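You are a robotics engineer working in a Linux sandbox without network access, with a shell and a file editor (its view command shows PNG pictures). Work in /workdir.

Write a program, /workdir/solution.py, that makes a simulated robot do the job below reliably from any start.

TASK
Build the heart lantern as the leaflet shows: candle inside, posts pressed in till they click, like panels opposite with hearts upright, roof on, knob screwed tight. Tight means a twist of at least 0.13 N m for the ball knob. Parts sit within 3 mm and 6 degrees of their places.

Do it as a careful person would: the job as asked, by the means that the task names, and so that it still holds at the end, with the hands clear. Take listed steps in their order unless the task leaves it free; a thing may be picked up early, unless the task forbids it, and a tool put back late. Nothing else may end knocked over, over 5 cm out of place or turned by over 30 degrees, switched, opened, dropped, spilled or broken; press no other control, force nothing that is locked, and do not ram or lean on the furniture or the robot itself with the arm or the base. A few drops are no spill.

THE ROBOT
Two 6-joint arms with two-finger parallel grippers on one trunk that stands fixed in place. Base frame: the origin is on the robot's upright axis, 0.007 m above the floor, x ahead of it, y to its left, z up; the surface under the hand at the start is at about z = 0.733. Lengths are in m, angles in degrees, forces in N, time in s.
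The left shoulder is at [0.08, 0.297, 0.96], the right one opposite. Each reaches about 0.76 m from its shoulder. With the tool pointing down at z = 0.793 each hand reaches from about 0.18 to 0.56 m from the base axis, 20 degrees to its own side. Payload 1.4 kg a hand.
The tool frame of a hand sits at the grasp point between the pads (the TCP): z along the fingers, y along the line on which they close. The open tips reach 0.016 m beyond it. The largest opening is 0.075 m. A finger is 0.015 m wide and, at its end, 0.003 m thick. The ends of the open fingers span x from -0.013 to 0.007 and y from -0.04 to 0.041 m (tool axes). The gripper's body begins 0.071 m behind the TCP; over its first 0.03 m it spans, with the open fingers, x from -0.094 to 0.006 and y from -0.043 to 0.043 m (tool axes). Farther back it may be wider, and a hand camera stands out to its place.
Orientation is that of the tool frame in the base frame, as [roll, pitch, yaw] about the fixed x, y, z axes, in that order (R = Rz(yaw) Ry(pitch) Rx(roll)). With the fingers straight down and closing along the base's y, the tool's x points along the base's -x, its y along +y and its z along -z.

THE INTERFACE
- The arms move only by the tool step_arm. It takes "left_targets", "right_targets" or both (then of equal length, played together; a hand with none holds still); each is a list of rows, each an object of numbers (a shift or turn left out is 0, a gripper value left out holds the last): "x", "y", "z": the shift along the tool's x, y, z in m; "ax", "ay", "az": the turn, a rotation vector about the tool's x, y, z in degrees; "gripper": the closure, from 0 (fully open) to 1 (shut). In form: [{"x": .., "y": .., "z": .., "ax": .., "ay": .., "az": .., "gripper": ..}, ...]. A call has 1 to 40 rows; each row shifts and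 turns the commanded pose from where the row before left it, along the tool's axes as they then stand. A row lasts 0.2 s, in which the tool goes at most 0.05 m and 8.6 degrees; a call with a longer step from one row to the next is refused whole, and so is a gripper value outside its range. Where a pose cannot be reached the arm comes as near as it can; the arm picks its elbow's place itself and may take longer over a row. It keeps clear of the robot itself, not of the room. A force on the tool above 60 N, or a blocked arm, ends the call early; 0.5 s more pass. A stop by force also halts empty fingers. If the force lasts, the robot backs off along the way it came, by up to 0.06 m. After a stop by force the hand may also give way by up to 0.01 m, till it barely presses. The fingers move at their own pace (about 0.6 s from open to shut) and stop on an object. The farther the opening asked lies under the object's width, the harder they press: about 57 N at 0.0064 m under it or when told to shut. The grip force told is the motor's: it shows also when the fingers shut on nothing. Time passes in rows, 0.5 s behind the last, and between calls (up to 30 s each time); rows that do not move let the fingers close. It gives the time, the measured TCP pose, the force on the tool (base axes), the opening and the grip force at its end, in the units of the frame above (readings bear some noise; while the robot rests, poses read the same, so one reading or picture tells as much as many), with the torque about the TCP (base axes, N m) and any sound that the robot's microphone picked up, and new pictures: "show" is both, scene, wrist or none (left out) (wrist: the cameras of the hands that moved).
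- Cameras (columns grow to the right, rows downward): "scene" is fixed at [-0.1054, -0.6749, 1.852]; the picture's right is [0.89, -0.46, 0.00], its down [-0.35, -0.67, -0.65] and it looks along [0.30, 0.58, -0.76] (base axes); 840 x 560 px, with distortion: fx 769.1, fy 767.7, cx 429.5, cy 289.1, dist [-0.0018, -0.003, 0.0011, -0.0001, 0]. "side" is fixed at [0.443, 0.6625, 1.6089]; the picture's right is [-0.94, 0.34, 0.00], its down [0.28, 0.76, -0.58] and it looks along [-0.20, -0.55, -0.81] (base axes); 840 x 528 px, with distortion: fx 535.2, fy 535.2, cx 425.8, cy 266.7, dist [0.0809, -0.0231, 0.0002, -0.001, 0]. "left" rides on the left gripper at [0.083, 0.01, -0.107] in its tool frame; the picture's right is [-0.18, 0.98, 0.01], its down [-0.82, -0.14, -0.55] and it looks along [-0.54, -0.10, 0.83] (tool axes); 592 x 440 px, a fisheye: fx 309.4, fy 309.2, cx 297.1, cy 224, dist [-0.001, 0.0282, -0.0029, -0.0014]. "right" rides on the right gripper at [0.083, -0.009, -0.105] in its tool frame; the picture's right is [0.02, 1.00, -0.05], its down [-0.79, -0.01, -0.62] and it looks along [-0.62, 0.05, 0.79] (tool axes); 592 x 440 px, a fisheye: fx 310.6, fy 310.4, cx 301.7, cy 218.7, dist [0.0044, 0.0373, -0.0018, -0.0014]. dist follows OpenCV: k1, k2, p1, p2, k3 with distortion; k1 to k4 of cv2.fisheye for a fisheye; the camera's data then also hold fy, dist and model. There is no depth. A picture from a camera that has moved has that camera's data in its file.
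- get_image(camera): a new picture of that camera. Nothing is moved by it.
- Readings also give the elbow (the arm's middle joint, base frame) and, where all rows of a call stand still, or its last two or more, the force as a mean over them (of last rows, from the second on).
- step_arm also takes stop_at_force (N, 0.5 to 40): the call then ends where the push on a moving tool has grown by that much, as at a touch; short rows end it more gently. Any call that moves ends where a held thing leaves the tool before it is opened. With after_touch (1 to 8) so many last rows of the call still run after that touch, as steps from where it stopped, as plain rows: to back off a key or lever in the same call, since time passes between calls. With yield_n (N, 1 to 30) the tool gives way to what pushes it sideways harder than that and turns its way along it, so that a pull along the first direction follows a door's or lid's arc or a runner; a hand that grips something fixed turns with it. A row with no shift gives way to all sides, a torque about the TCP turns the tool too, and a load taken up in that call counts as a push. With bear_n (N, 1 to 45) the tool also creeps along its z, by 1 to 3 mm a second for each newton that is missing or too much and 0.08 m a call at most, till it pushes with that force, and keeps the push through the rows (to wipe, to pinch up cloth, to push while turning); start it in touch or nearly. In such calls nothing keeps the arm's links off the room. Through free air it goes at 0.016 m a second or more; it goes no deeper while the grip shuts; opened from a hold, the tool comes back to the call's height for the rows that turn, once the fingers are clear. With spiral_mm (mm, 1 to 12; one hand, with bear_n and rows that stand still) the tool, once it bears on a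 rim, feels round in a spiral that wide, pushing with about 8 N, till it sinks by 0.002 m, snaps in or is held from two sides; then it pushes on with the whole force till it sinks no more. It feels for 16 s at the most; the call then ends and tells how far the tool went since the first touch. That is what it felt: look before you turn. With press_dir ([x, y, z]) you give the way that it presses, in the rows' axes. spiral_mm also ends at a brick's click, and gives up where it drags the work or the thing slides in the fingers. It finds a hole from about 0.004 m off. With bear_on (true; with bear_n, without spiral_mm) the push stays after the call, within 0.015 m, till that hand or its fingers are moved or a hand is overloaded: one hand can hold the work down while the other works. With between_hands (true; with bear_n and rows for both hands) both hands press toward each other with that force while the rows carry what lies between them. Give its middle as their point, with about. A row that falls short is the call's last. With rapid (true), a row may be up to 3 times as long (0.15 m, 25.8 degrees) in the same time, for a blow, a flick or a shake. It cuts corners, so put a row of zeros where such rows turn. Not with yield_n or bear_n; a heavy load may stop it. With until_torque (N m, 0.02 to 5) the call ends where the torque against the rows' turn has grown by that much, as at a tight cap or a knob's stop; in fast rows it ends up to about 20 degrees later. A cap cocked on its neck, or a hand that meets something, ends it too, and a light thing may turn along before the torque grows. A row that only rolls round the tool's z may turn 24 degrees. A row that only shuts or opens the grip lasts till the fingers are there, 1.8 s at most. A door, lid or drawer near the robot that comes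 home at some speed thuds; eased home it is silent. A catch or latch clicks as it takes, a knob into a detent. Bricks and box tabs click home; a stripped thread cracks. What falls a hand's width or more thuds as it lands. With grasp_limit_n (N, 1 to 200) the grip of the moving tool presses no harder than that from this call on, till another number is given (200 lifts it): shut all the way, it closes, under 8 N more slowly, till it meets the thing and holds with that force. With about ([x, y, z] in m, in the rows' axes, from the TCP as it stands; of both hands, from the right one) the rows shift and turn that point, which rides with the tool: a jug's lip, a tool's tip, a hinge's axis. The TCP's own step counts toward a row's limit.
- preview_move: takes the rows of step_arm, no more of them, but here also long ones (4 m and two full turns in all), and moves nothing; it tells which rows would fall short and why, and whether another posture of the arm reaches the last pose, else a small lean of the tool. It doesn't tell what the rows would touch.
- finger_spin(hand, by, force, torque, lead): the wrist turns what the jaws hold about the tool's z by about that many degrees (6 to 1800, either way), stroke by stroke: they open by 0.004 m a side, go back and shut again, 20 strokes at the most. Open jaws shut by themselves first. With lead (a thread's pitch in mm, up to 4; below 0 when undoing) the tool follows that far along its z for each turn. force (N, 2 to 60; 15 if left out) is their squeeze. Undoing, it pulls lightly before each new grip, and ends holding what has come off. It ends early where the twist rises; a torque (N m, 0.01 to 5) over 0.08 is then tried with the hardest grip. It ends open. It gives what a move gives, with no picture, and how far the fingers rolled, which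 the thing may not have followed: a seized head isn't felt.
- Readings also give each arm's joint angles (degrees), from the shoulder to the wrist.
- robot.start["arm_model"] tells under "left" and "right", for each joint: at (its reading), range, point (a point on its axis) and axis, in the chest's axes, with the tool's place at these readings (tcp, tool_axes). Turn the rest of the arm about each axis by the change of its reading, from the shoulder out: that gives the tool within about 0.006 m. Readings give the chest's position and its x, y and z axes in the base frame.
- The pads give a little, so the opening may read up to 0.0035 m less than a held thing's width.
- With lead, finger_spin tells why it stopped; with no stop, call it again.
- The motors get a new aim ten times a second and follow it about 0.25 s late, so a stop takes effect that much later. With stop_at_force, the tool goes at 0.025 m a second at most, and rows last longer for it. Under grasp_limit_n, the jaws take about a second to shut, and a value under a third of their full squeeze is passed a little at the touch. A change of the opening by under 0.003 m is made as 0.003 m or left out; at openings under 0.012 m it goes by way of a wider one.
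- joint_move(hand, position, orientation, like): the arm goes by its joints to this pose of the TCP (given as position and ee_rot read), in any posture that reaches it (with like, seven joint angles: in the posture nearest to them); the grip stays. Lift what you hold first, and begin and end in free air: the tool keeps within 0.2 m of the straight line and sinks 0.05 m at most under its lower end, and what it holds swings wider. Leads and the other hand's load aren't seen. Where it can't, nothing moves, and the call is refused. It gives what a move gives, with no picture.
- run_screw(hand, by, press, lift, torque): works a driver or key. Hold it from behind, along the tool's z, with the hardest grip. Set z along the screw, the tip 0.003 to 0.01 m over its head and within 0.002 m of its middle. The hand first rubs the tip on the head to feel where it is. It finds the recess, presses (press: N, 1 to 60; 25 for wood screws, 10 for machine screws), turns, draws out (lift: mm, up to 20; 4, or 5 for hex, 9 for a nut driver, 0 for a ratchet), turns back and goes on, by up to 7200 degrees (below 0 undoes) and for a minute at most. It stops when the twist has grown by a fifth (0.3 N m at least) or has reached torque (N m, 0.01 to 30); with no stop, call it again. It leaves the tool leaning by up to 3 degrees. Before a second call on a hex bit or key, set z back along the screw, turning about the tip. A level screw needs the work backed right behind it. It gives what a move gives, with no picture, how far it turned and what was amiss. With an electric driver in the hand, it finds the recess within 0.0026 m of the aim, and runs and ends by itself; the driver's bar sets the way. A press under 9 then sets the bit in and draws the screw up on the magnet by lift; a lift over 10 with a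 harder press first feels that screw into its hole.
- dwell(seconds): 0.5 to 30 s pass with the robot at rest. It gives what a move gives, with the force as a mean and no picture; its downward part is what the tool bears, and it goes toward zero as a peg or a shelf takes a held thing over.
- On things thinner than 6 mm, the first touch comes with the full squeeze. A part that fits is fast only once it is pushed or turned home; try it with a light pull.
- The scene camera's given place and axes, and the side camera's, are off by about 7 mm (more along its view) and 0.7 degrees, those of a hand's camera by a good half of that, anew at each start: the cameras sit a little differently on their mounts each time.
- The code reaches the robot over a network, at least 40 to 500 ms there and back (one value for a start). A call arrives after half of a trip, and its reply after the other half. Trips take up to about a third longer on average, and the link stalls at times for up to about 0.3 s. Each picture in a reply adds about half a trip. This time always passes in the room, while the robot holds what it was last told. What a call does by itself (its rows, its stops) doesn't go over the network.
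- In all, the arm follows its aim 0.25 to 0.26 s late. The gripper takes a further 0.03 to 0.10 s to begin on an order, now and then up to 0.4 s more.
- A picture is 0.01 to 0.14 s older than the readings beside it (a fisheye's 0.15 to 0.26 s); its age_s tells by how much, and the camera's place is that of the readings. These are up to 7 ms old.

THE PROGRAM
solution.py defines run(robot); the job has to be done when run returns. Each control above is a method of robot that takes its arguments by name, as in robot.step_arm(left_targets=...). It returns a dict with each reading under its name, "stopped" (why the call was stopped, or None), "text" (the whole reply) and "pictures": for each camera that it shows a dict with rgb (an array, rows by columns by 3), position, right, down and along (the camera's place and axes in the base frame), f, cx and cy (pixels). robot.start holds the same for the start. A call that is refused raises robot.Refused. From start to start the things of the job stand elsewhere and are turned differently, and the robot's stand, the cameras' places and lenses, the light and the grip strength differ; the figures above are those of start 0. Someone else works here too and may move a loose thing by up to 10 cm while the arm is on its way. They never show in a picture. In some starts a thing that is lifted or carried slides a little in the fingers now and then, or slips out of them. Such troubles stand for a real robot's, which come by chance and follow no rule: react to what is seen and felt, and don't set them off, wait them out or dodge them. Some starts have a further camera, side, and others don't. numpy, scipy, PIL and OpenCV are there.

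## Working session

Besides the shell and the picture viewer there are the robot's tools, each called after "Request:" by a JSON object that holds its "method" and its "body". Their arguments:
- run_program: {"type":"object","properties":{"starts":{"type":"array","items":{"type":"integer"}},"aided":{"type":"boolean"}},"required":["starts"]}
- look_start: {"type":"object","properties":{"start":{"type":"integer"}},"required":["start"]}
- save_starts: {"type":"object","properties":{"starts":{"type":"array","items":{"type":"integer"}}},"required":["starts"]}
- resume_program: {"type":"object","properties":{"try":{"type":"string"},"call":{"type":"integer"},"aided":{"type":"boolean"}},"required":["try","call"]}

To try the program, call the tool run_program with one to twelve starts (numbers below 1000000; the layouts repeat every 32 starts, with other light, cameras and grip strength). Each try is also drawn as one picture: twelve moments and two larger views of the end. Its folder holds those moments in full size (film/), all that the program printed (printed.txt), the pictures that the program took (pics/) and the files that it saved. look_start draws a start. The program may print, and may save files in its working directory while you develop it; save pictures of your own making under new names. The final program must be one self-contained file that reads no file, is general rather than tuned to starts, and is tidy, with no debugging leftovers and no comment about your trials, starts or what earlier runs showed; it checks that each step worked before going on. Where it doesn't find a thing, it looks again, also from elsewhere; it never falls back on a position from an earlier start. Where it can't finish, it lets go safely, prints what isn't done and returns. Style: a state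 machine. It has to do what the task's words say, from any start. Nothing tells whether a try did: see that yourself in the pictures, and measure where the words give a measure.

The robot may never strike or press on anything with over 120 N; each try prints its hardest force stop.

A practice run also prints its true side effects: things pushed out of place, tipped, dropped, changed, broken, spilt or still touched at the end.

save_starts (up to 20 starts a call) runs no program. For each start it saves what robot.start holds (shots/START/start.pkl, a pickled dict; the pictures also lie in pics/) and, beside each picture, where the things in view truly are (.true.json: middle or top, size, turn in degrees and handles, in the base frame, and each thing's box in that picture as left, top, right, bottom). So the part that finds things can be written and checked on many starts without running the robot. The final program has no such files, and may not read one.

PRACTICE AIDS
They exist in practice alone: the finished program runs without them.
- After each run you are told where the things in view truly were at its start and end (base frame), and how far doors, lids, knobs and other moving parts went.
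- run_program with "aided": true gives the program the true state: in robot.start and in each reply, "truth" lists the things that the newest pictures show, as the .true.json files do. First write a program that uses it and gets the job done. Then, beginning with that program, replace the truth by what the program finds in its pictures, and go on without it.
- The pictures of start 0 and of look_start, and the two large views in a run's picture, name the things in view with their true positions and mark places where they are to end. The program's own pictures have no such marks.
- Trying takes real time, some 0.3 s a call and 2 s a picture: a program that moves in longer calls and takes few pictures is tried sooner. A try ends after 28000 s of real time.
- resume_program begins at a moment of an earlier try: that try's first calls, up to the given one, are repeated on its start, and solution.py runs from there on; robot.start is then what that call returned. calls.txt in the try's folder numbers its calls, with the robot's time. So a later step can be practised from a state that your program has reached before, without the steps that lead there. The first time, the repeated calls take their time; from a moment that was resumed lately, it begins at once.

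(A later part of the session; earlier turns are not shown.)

Request:
{"method": "run_program", "body": {"starts": [1020,1021,1022,1023,1024,1028,1030,1032,1033,1036,1038,1050]}}

```text
start 1020: the program ran to its end; ended at 1592 s after 813 calls; force stops 0; side effects: none; picture: runs/035_start1020/film.png
truly, at the start (base frame, m): lantern base middle [0.461, -0.136, 0.761], turned 116.0 degrees; flameless candle middle [0.343, 0.164, 0.788], turned 109.0 degrees; lantern panel middle [0.496, 0.135, 0.815], turned 160.0 degrees; lantern panel middle [0.468, 0.089, 0.815], turned 154.0 degrees; lantern panel middle [0.438, 0.058, 0.815], turned -28.0 degrees; lantern panel middle [0.411, 0.006, 0.815], turned -28.0 degrees; lantern roof middle [0.238, -0.453, 0.782], turned 74.0 degrees; lantern post middle [0.359, -0.511, 0.824], turned 54.0 degrees; lantern post middle [0.392, -0.457, 0.824], turned 142.0 degrees; lantern post middle [0.425, -0.402, 0.824], turned -25.0 degrees; lantern post middle [0.458, -0.348, 0.824], turned -25.0 degrees; ball knob middle [0.261, 0.08, 0.759], turned -113.0 degrees; post rack middle [0.408, -0.429, 0.755], turned 59.0 degrees; lantern project board middle [0.375, -0.141, 0.74], turned -103.0 degrees; panel rack middle [0.452, 0.083, 0.759], turned -118.0 degrees; lantern leaflet middle [0.684, -0.251, 0.864], turned -97.0 degrees
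truly, at the end (base frame, m): lantern base middle [0.297, -0.132, 0.761], turned 179.0 degrees; flameless candle middle [0.298, -0.133, 0.813], turned 54.0 degrees; lantern panel middle [0.297, -0.079, 0.832], turned 179.0 degrees; lantern panel middle [0.35, -0.133, 0.832], turned 89.0 degrees; lantern panel middle [0.243, -0.13, 0.832], turned -92.0 degrees; lantern panel middle [0.295, -0.186, 0.832], turned -1.0 degrees; lantern roof middle [0.297, -0.132, 0.925], turned -93.0 degrees; lantern post middle [0.351, -0.08, 0.827], turned -2.0 degrees; lantern post middle [0.245, -0.077, 0.827], turned 178.0 degrees; lantern post middle [0.349, -0.186, 0.827], turned -91.0 degrees; lantern post middle [0.242, -0.184, 0.827], turned -91.0 degrees; ball knob middle [0.297, -0.132, 0.968], turned 170.0 degrees; post rack middle [0.408, -0.429, 0.755], turned 59.0 degrees; lantern project board middle [0.375, -0.141, 0.74], turned -103.0 degrees

start 1021: the program ran to its end; ended at 2186 s after 1159 calls; force stops 0; side effects: none; picture: runs/035_start1021/film.png
truly, at the start (base frame, m): lantern base middle [0.392, -0.084, 0.772], turned -85.0 degrees; flameless candle middle [0.562, -0.034, 0.799], turned -7.0 degrees; lantern panel middle [0.523, 0.072, 0.826], turned 7.0 degrees; lantern panel middle [0.519, 0.104, 0.826], turned -1.0 degrees; lantern panel middle [0.502, 0.244, 0.826], turned 7.0 degrees; lantern panel middle [0.509, 0.187, 0.826], turned 7.0 degrees; lantern roof middle [0.315, -0.459, 0.793], turned -167.0 degrees; lantern post middle [0.502, -0.216, 0.835], turned 84.0 degrees; lantern post middle [0.496, -0.278, 0.835], turned 85.0 degrees; lantern post middle [0.491, -0.341, 0.835], turned 85.0 degrees; lantern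 post middle [0.486, -0.404, 0.835], turned 92.0 degrees; ball knob middle [0.398, -0.188, 0.771], turned -10.0 degrees; post rack middle [0.494, -0.31, 0.767], turned -95.0 degrees; lantern project board middle [0.435, -0.075, 0.752], turned -100.0 degrees; panel rack middle [0.513, 0.158, 0.771], turned 97.0 degrees
truly, at the end (base frame, m): lantern base middle [0.394, -0.086, 0.772], turned -85.0 degrees; flameless candle middle [0.393, -0.085, 0.824], turned 72.0 degrees; lantern panel middle [0.397, -0.138, 0.843], turned 5.0 degrees; lantern panel middle [0.446, -0.081, 0.843], turned -85.0 degrees; lantern panel middle [0.341, -0.09, 0.843], turned -85.0 degrees; lantern panel middle [0.39, -0.034, 0.843], turned 5.0 degrees; lantern roof middle [0.394, -0.086, 0.935], turned -176.0 degrees; lantern post middle [0.337, -0.038, 0.838], turned -175.0 degrees; lantern post middle [0.346, -0.143, 0.838], turned 5.0 degrees; lantern post middle [0.441, -0.029, 0.838], turned 95.0 degrees; lantern post middle [0.451, -0.133, 0.838], turned 95.0 degrees; ball knob middle [0.394, -0.086, 0.977], turned -42.0 degrees; post rack middle [0.494, -0.31, 0.767], turned -95.0 degrees; panel rack middle [0.513, 0.158, 0.771], turned 97.0 degrees
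Setback the knob is not where it was

start 1022: the program ran to its end; ended at 1776 s after 1024 calls; force stops 0; side effects: none; picture: runs/035_start1022/film.png
truly, at the start (base frame, m): lantern base middle [0.482, -0.042, 0.761], turned 34.0 degrees; flameless candle middle [0.278, 0.305, 0.786], turned -98.0 degrees; lantern panel middle [0.333, 0.242, 0.811], turned -107.0 degrees; lantern panel middle [0.385, 0.226, 0.811], turned -107.0 degrees; lantern panel middle [0.488, 0.194, 0.811], turned 72.0 degrees; lantern panel middle [0.436, 0.21, 0.811], turned -107.0 degrees; lantern roof middle [0.361, -0.327, 0.781], turned 65.0 degrees; lantern post middle [0.592, -0.306, 0.82], turned -79.0 degrees; lantern post middle [0.581, -0.249, 0.82], turned -170.0 degrees; lantern post middle [0.569, -0.191, 0.82], turned -163.0 degrees; lantern post middle [0.558, -0.133, 0.82], turned 95.0 degrees; ball knob middle [0.235, 0.037, 0.759], turned -68.0 degrees; lantern project board middle [0.412, -0.007, 0.742], turned -81.0 degrees; panel rack middle [0.41, 0.218, 0.76], turned -17.0 degrees; post rack middle [0.575, -0.22, 0.756], turned 101.0 degrees
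truly, at the end (base frame, m): lantern base middle [0.483, -0.043, 0.761], turned 33.0 degrees; flameless candle middle [0.483, -0.044, 0.81], turned 136.0 degrees; lantern panel middle [0.455, -0.003, 0.827], turned -147.0 degrees; lantern panel middle [0.442, -0.07, 0.827], turned 123.0 degrees; lantern panel middle [0.524, -0.016, 0.827], turned -57.0 degrees; lantern panel middle [0.509, -0.085, 0.827], turned -147.0 degrees; lantern roof middle [0.483, -0.044, 0.913], turned 32.0 degrees; lantern post middle [0.497, 0.025, 0.823], turned -57.0 degrees; lantern post middle [0.415, -0.029, 0.823], turned -147.0 degrees; lantern post middle [0.468, -0.111, 0.823], turned 124.0 degrees; lantern post middle [0.551, -0.058, 0.823], turned 123.0 degrees; ball knob middle [0.483, -0.044, 0.952], turned -149.0 degrees; panel rack middle [0.41, 0.218, 0.76], turned -17.0 degrees

start 1023: the program ran to its end; ended at 1468 s after 823 calls; force stops 0; side effects: none; picture: runs/035_start1023/film.png
truly, at the start (base frame, m): lantern base middle [0.434, -0.142, 0.755], turned 145.0 degrees; flameless candle middle [0.571, 0.239, 0.782], turned -118.0 degrees; lantern panel middle [0.618, 0.059, 0.808], turned 63.0 degrees; lantern panel middle [0.568, 0.085, 0.808], turned -117.0 degrees; lantern panel middle [0.466, 0.136, 0.808], turned 63.0 degrees; lantern panel middle [0.496, 0.11, 0.808], turned -113.0 degrees; lantern roof middle [0.317, -0.38, 0.777], turned -115.0 degrees; lantern post middle [0.437, -0.489, 0.817], turned -117.0 degrees; lantern post middle [0.465, -0.434, 0.817], turned -117.0 degrees; lantern post middle [0.493, -0.379, 0.817], turned 147.0 degrees; lantern post middle [0.52, -0.324, 0.817], turned -117.0 degrees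; ball knob middle [0.416, -0.288, 0.754], turned -15.0 degrees; post rack middle [0.479, -0.407, 0.75], turned 63.0 degrees; lantern project board middle [0.444, -0.132, 0.735], turned -103.0 degrees; panel rack middle [0.542, 0.097, 0.754], turned -27.0 degrees
truly, at the end (base frame, m): lantern base middle [0.433, -0.142, 0.755], turned 135.0 degrees; flameless candle middle [0.433, -0.141, 0.806], turned 172.0 degrees; lantern panel middle [0.47, -0.105, 0.824], turned -45.0 degrees; lantern panel middle [0.47, -0.178, 0.824], turned -135.0 degrees; lantern panel middle [0.396, -0.106, 0.824], turned 45.0 degrees; lantern panel middle [0.398, -0.178, 0.824], turned 135.0 degrees; lantern roof middle [0.434, -0.142, 0.914], turned -136.0 degrees; lantern post middle [0.433, -0.214, 0.82], turned 134.0 degrees; lantern post middle [0.434, -0.069, 0.82], turned -136.0 degrees; lantern post middle [0.361, -0.141, 0.82], turned 45.0 degrees; lantern post middle [0.506, -0.142, 0.82], turned 135.0 degrees; ball knob middle [0.434, -0.142, 0.955], turned -76.0 degrees; post rack middle [0.478, -0.407, 0.75], turned 63.0 degrees; lantern project board middle [0.444, -0.132, 0.735], turned -103.0 degrees

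start 1024: the program ran to its end; ended at 1966 s after 1125 calls; force stops 0; side effects: none; picture: runs/035_start1024/film.png
truly, at the start (base frame, m): lantern base middle [0.402, 0.194, 0.758], turned 76.0 degrees; flameless candle middle [0.28, 0.068, 0.785], turned 42.0 degrees; lantern panel middle [0.319, 0.303, 0.811], turned 0.0 degrees; lantern panel middle [0.305, 0.376, 0.811], turned 0.0 degrees; lantern panel middle [0.305, 0.491, 0.811], turned 180.0 degrees; lantern panel middle [0.308, 0.412, 0.811], turned -1.0 degrees; lantern roof middle [0.366, -0.203, 0.779], turned -76.0 degrees; lantern post middle [0.508, -0.159, 0.82], turned -81.0 degrees; lantern post middle [0.505, -0.096, 0.82], turned 99.0 degrees; lantern post middle [0.502, -0.033, 0.82], turned -174.0 degrees; lantern post middle [0.498, 0.03, 0.82], turned -87.0 degrees; ball knob middle [0.181, 0.248, 0.756], turned 86.0 degrees; panel rack middle [0.305, 0.405, 0.756], turned 90.0 degrees; lantern project board middle [0.338, 0.171, 0.737], turned -78.0 degrees; lantern leaflet middle [0.667, 0.228, 0.865], turned -90.0 degrees; pink t-shirt middle [0.57, -0.666, 0.761], its own corners (two of the hem, then the upper outer ends) [[0.504, -0.662, 0.734], [0.552, -0.741, 0.734], [0.587, -0.76, 0.734], [0.508, -0.596, 0.734]], the middle of its top edge [0.672, -0.664, 0.735], 20% lying open
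truly, at the end (base frame, m): lantern base middle [0.405, 0.174, 0.758], turned 0.0 degrees; flameless candle middle [0.406, 0.174, 0.81], turned -10.0 degrees; lantern panel middle [0.405, 0.227, 0.828], turned 0.0 degrees; lantern panel middle [0.352, 0.173, 0.828], turned -91.0 degrees; lantern panel middle [0.457, 0.174, 0.828], turned 90.0 degrees; lantern panel middle [0.405, 0.121, 0.828], turned 0.0 degrees; lantern roof middle [0.406, 0.175, 0.92], turned 0.0 degrees; lantern post middle [0.353, 0.227, 0.824], turned 0.0 degrees; lantern post middle [0.353, 0.121, 0.824], turned 180.0 degrees; lantern post middle [0.458, 0.121, 0.824], turned 90.0 degrees; lantern post middle [0.458, 0.226, 0.824], turned -90.0 degrees; ball knob middle [0.406, 0.175, 0.962], turned -160.0 degrees; panel rack middle [0.305, 0.405, 0.756], turned 90.0 degrees; lantern project board middle [0.339, 0.171, 0.737], turned -78.0 degrees
Setback the left arm fell short on its way
Setback the left arm fell short on its way
Setback the left arm finds no free way

start 1028: the program ran to its end; ended at 1849 s after 1011 calls; force stops 0; side effects: none; picture: runs/035_start1028/film.png
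truly, at the start (base frame, m): lantern base middle [0.418, 0.052, 0.773], turned 162.0 degrees; flameless candle middle [0.413, 0.287, 0.798], turned -11.0 degrees; lantern panel middle [0.499, 0.237, 0.823], turned 156.0 degrees; lantern panel middle [0.542, 0.336, 0.823], turned -24.0 degrees; lantern panel middle [0.477, 0.188, 0.823], turned 156.0 degrees; lantern panel middle [0.521, 0.286, 0.823], turned -24.0 degrees; lantern roof middle [0.344, -0.26, 0.793], turned -12.0 degrees; lantern post middle [0.465, -0.331, 0.831], turned -104.0 degrees; lantern post middle [0.485, -0.275, 0.831], turned -110.0 degrees; lantern post middle [0.505, -0.22, 0.831], turned -14.0 degrees; lantern post middle [0.525, -0.165, 0.831], turned 64.0 degrees; ball knob middle [0.305, -0.078, 0.771], turned 69.0 degrees; post rack middle [0.495, -0.248, 0.768], turned 70.0 degrees; lantern project board middle [0.44, 0.037, 0.754], turned -98.0 degrees; panel rack middle [0.51, 0.262, 0.771], turned 66.0 degrees
truly, at the end (base frame, m): lantern base middle [0.362, 0.061, 0.773], turned -96.0 degrees; flameless candle middle [0.362, 0.061, 0.821], turned 106.0 degrees; lantern panel middle [0.314, 0.067, 0.838], turned 84.0 degrees; lantern panel middle [0.368, 0.11, 0.838], turned -6.0 degrees; lantern panel middle [0.357, 0.013, 0.838], turned 174.0 degrees; lantern panel middle [0.411, 0.056, 0.838], turned -96.0 degrees; lantern roof middle [0.362, 0.061, 0.924], turned -7.0 degrees; lantern post middle [0.309, 0.018, 0.834], turned 174.0 degrees; lantern post middle [0.416, 0.105, 0.834], turned -96.0 degrees; lantern post middle [0.319, 0.115, 0.834], turned -6.0 degrees; lantern post middle [0.406, 0.008, 0.834], turned 84.0 degrees; ball knob middle [0.362, 0.061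, 0.963], turned -120.0 degrees; panel rack middle [0.51, 0.262, 0.771], turned 66.0 degrees; post rack middle [0.495, -0.248, 0.768], turned 70.0 degrees

start 1030: the program ran to its end; ended at 1493 s after 750 calls; force stops 0; side effects: none; picture: runs/035_start1030/film.png
truly, at the start (base frame, m): lantern base middle [0.347, 0.104, 0.759], turned 171.0 degrees; flameless candle middle [0.544, 0.16, 0.784], turned -68.0 degrees; lantern panel middle [0.404, 0.237, 0.808], turned -58.0 degrees; lantern panel middle [0.449, 0.265, 0.808], turned -58.0 degrees; lantern panel middle [0.539, 0.322, 0.808], turned -58.0 degrees; lantern panel middle [0.499, 0.284, 0.808], turned -58.0 degrees; lantern roof middle [0.36, -0.288, 0.779], turned 43.0 degrees; lantern post middle [0.516, -0.107, 0.816], turned 179.0 degrees; lantern post middle [0.516, -0.165, 0.816], turned -94.0 degrees; lantern post middle [0.516, -0.223, 0.816], turned -96.0 degrees; lantern post middle [0.515, -0.281, 0.816], turned 173.0 degrees; ball knob middle [0.666, -0.242, 0.75], turned 116.0 degrees; post rack middle [0.516, -0.194, 0.754], turned -90.0 degrees; lantern project board middle [0.421, 0.061, 0.739], turned -91.0 degrees; panel rack middle [0.471, 0.279, 0.757], turned 32.0 degrees
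truly, at the end (base frame, m): lantern base middle [0.348, 0.104, 0.759], turned 171.0 degrees; flameless candle middle [0.347, 0.104, 0.807], turned 156.0 degrees; lantern panel middle [0.403, 0.237, 0.808], turned -58.0 degrees; lantern panel middle [0.357, 0.169, 0.796], turned -22.0 degrees; lantern panel middle [0.538, 0.321, 0.808], turned -58.0 degrees; lantern panel middle [0.499, 0.284, 0.808], turned -58.0 degrees; lantern roof middle [0.36, -0.288, 0.779], turned 43.0 degrees; lantern post middle [0.404, 0.144, 0.819], turned -100.0 degrees; lantern post middle [0.388, 0.049, 0.819], turned -10.0 degrees; lantern post middle [0.292, 0.065, 0.819], turned -99.0 degrees; lantern post middle [0.308, 0.16, 0.819], turned -99.0 degrees; ball knob middle [0.666, -0.242, 0.75], turned 116.0 degrees; panel rack middle [0.471, 0.279, 0.757], turned 32.0 degrees; post rack middle [0.515, -0.194, 0.754], turned -90.0 degrees
Setback the pink panel is not where it was
Setback the pink panel is not in sight
Setback the pink panel is not in sight
Setback the pink panel is not in sight
Setback the pink panel is not in sight
Not done: the pink panel is not in its place.
Not done: the grey panel is not in its place.
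Not done: the pink panel is not in its place.
Not done: the grey panel is not in its place.
Not done: the roof is not in its place.
Not done: the knob is not in its place.

start 1032: the program ran to its end; ended at 1822 s after 1097 calls; force stops 0; side effects: none; picture: runs/035_start1032/film.png
truly, at the start (base frame, m): lantern base middle [0.418, 0.092, 0.764], turned -81.0 degrees; flameless candle middle [0.189, 0.241, 0.791], turned 99.0 degrees; lantern panel middle [0.344, 0.352, 0.819], turned 6.0 degrees; lantern panel middle [0.362, 0.256, 0.819], turned 8.0 degrees; lantern panel middle [0.37, 0.197, 0.819], turned 8.0 degrees; lantern panel middle [0.374, 0.292, 0.819], turned 7.0 degrees; lantern roof middle [0.293, -0.302, 0.786], turned 82.0 degrees; lantern post middle [0.458, -0.301, 0.828], turned 15.0 degrees; lantern post middle [0.449, -0.237, 0.828], turned -166.0 degrees; lantern post middle [0.44, -0.173, 0.828], turned 13.0 degrees; lantern post middle [0.43, -0.109, 0.828], turned 14.0 degrees; ball knob middle [0.334, -0.062, 0.762], turned 33.0 degrees; lantern project board middle [0.334, 0.057, 0.743], turned -86.0 degrees; post rack middle [0.444, -0.205, 0.759], turned 98.0 degrees; panel rack middle [0.358, 0.286, 0.762], turned 98.0 degrees; lantern leaflet middle [0.646, 0.117, 0.865], turned -87.0 degrees
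truly, at the end (base frame, m): lantern base middle [0.417, 0.088, 0.764], turned -83.0 degrees; flameless candle middle [0.418, 0.088, 0.817], turned -50.0 degrees; lantern panel middle [0.363, 0.081, 0.836], turned -82.0 degrees; lantern panel middle [0.423, 0.035, 0.836], turned 7.0 degrees; lantern panel middle [0.41, 0.142, 0.836], turned 8.0 degrees; lantern panel middle [0.471, 0.095, 0.836], turned -83.0 degrees; lantern roof middle [0.417, 0.088, 0.931], turned 6.0 degrees; lantern post middle [0.477, 0.042, 0.831], turned 7.0 degrees; lantern post middle [0.37, 0.028, 0.831], turned -172.0 degrees; lantern post middle [0.356, 0.135, 0.831], turned 98.0 degrees; lantern post middle [0.463, 0.149, 0.831], turned 97.0 degrees; ball knob middle [0.417, 0.088, 0.974], turned 26.0 degrees; panel rack middle [0.358, 0.285, 0.762], turned 98.0 degrees; post rack middle [0.443, -0.205, 0.759], turned 98.0 degrees

start 1033: the program ran to its end; ended at 1596 s after 952 calls; force stops 0; side effects: none; picture: runs/035_start1033/film.png
truly, at the start (base frame, m): lantern base middle [0.575, 0.067, 0.762], turned 161.0 degrees; flameless candle middle [0.479, 0.157, 0.786], turned 4.0 degrees; lantern panel middle [0.546, 0.352, 0.811], turned 153.0 degrees; lantern panel middle [0.518, 0.221, 0.811], turned -14.0 degrees; lantern panel middle [0.523, 0.25, 0.811], turned 154.0 degrees; lantern panel middle [0.539, 0.308, 0.811], turned -11.0 degrees; lantern roof middle [0.32, -0.173, 0.781], turned -139.0 degrees; lantern post middle [0.478, -0.097, 0.819], turned -84.0 degrees; lantern post middle [0.491, -0.154, 0.819], turned -167.0 degrees; lantern post middle [0.503, -0.211, 0.819], turned 18.0 degrees; lantern post middle [0.515,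 -0.268, 0.819], turned -82.0 degrees; ball knob middle [0.397, 0.121, 0.76], turned 152.0 degrees; post rack middle [0.497, -0.183, 0.757], turned -78.0 degrees; panel rack middle [0.538, 0.298, 0.76], turned 76.0 degrees; lantern project board middle [0.47, 0.069, 0.742], turned -103.0 degrees
truly, at the end (base frame, m): lantern base middle [0.373, 0.04, 0.762], turned 172.0 degrees; flameless candle middle [0.373, 0.04, 0.81], turned -69.0 degrees; lantern panel middle [0.379, 0.089, 0.827], turned 172.0 degrees; lantern panel middle [0.421, 0.034, 0.827], turned -98.0 degrees; lantern panel middle [0.325, 0.046, 0.827], turned 82.0 degrees; lantern panel middle [0.366, -0.008, 0.827], turned -7.0 degrees; lantern roof middle [0.373, 0.04, 0.912], turned -99.0 degrees; lantern post middle [0.414, -0.014, 0.822], turned 173.0 degrees; lantern post middle [0.428, 0.082, 0.822], turned 172.0 degrees; lantern post middle [0.318, -0.001, 0.822], turned -7.0 degrees; lantern post middle [0.332, 0.095, 0.822], turned -8.0 degrees; ball knob middle [0.373, 0.04, 0.95], turned 31.0 degrees; panel rack middle [0.538, 0.298, 0.76], turned 76.0 degrees; post rack middle [0.495, -0.183, 0.757], turned -78.0 degrees; pink t-shirt middle [0.309, -0.772, 0.766], its own corners (two of the hem, then the upper outer ends) [[0.252, -0.739, 0.74], [0.259, -0.83, 0.74], [0.282, -0.864, 0.739], [0.286, -0.681, 0.739]], the middle of its top edge [0.401, -0.816, 0.74], 20% lying open

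start 1036: the program ran to its end; ended at 1738 s after 892 calls; force stops 0; side effects: none; picture: runs/035_start1036/film.png
truly, at the start (base frame, m): lantern base middle [0.426, 0.112, 0.767], turned 176.0 degrees; flameless candle middle [0.29, 0.17, 0.794], turned -101.0 degrees; lantern panel middle [0.424, 0.385, 0.821], turned -133.0 degrees; lantern panel middle [0.494, 0.315, 0.821], turned 46.0 degrees; lantern panel middle [0.519, 0.29, 0.821], turned -134.0 degrees; lantern panel middle [0.43, 0.358, 0.821], turned 45.0 degrees; lantern roof middle [0.423, -0.195, 0.789], turned 85.0 degrees; lantern post middle [0.587, -0.264, 0.83], turned -91.0 degrees; lantern post middle [0.584, -0.201, 0.83], turned 177.0 degrees; lantern post middle [0.581, -0.137, 0.83], turned -81.0 degrees; lantern post middle [0.578, -0.074, 0.83], turned -171.0 degrees; ball knob middle [0.4, -0.076, 0.765], turned -12.0 degrees; lantern project board middle [0.451, 0.068, 0.746], turned -87.0 degrees; panel rack middle [0.473, 0.335, 0.765], turned 136.0 degrees
truly, at the end (base frame, m): lantern base middle [0.365, 0.049, 0.767], turned 180.0 degrees; flameless candle middle [0.364, 0.049, 0.819], turned -127.0 degrees; lantern panel middle [0.363, -0.004, 0.838], turned 180.0 degrees; lantern panel middle [0.311, 0.05, 0.838], turned -90.0 degrees; lantern panel middle [0.417, 0.049, 0.838], turned 90.0 degrees; lantern panel middle [0.364, 0.102, 0.838], turned -1.0 degrees; lantern roof middle [0.364, 0.049, 0.93], turned 179.0 degrees; lantern post middle [0.311, -0.003, 0.833], turned -91.0 degrees; lantern post middle [0.312, 0.103, 0.833], turned -90.0 degrees; lantern post middle [0.417, -0.004, 0.833], turned -90.0 degrees; lantern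 post middle [0.418, 0.102, 0.833], turned 178.0 degrees; ball knob middle [0.364, 0.049, 0.972], turned -71.0 degrees; panel rack middle [0.473, 0.335, 0.765], turned 136.0 degrees

start 1038: the program ran to its end; ended at 1633 s after 927 calls; force stops 0; side effects: none; picture: runs/035_start1038/film.png
truly, at the start (base frame, m): lantern base middle [0.432, -0.072, 0.756], turned -167.0 degrees; flameless candle middle [0.356, 0.172, 0.781], turned 111.0 degrees; lantern panel middle [0.531, 0.201, 0.806], turned 58.0 degrees; lantern panel middle [0.471, 0.244, 0.806], turned 56.0 degrees; lantern panel middle [0.405, 0.275, 0.806], turned 57.0 degrees; lantern panel middle [0.425, 0.266, 0.806], turned 58.0 degrees; lantern roof middle [0.335, -0.306, 0.776], turned 167.0 degrees; lantern post middle [0.53, -0.318, 0.815], turned -98.0 degrees; lantern post middle [0.538, -0.259, 0.815], turned 166.0 degrees; lantern post middle [0.547, -0.2, 0.815], turned -98.0 degrees; lantern post middle [0.555, -0.141, 0.815], turned 166.0 degrees; ball knob middle [0.522, -0.389, 0.754], turned -6.0 degrees; panel rack middle [0.462, 0.245, 0.754], turned 148.0 degrees; lantern project board middle [0.437, -0.008, 0.736], turned -90.0 degrees; post rack middle [0.543, -0.23, 0.751], turned 82.0 degrees
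truly, at the end (base frame, m): lantern base middle [0.431, -0.074, 0.756], turned -169.0 degrees; flameless candle middle [0.431, -0.074, 0.805], turned -8.0 degrees; lantern panel middle [0.383, -0.085, 0.822], turned -79.0 degrees; lantern panel middle [0.44, -0.123, 0.822], turned 11.0 degrees; lantern panel middle [0.422, -0.025, 0.822], turned 11.0 degrees; lantern panel middle [0.48, -0.065, 0.822], turned -79.0 degrees; lantern roof middle [0.431, -0.074, 0.909], turned 100.0 degrees; lantern post middle [0.373, -0.035, 0.818], turned 11.0 degrees; lantern post middle [0.489, -0.113, 0.818], turned 101.0 degrees; lantern post middle [0.392, -0.133, 0.818], turned -79.0 degrees; lantern post middle [0.47, -0.016, 0.818], turned -170.0 degrees; ball knob middle [0.431, -0.074, 0.949], turned -32.0 degrees; panel rack middle [0.462, 0.245, 0.754], turned 148.0 degrees; post rack middle [0.542, -0.23, 0.751], turned 82.0 degrees

start 1050: the program ran to its end; ended at 1731 s after 988 calls; force stops 0; side effects: none; picture: runs/035_start1050/film.png
truly, at the start (base frame, m): lantern base middle [0.405, 0.092, 0.755], turned 102.0 degrees; flameless candle middle [0.345, 0.518, 0.779], turned 23.0 degrees; lantern panel middle [0.387, 0.451, 0.803], turned 15.0 degrees; lantern panel middle [0.395, 0.399, 0.803], turned -165.0 degrees; lantern panel middle [0.421, 0.299, 0.803], turned -165.0 degrees; lantern panel middle [0.398, 0.371, 0.803], turned -171.0 degrees; lantern roof middle [0.384, -0.123, 0.775], turned 100.0 degrees; lantern post middle [0.6, 0.031, 0.811], turned 89.0 degrees; lantern post middle [0.599, -0.025, 0.811], turned 89.0 degrees; lantern post middle [0.598, -0.081, 0.811], turned 95.0 degrees; lantern post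 middle [0.596, -0.138, 0.811], turned 175.0 degrees; ball knob middle [0.257, 0.246, 0.754], turned 53.0 degrees; panel rack middle [0.402, 0.374, 0.754], turned -75.0 degrees; lantern project board middle [0.43, 0.144, 0.736], turned -76.0 degrees
truly, at the end (base frame, m): lantern base middle [0.403, 0.09, 0.755], turned 101.0 degrees; flameless candle middle [0.404, 0.09, 0.802], turned 19.0 degrees; lantern panel middle [0.411, 0.044, 0.818], turned 11.0 degrees; lantern panel middle [0.357, 0.082, 0.818], turned 101.0 degrees; lantern panel middle [0.449, 0.1, 0.818], turned 101.0 degrees; lantern panel middle [0.393, 0.136, 0.818], turned -169.0 degrees; lantern roof middle [0.403, 0.09, 0.9], turned 100.0 degrees; lantern post middle [0.458, 0.053, 0.814], turned 11.0 degrees; lantern post middle [0.44, 0.145, 0.814], turned -169.0 degrees; lantern post middle [0.366, 0.035, 0.814], turned 101.0 degrees; lantern post middle [0.348, 0.127, 0.814], turned -79.0 degrees; ball knob middle [0.403, 0.09, 0.938], turned -84.0 degrees; panel rack middle [0.402, 0.373, 0.754], turned -75.0 degrees; lantern project board middle [0.43, 0.144, 0.736], turned -76.0 degrees
```

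```bash
cd /workdir && export OMP_NUM_THREADS=1 OPENBLAS_NUM_THREADS=1 && ls runs | tail -15 && wc -l src/*.py
```

```text
033_start1018
033_start1019
034_start1015
035_start1020
035_start1021
035_start1022
035_start1023
035_start1024
035_start1028
035_start1030
035_start1032
035_start1033
035_start1036
035_start1038
035_start1050
    32 src/00_head.py
   110 src/10_geometry.py
   129 src/20_arm.py
   198 src/30_shapes.py
   192 src/40_vision.py
   450 src/50_world.py
   288 src/60_motion.py
   362 src/65_plan.py
   363 src/70_job.py
  2124 total
```

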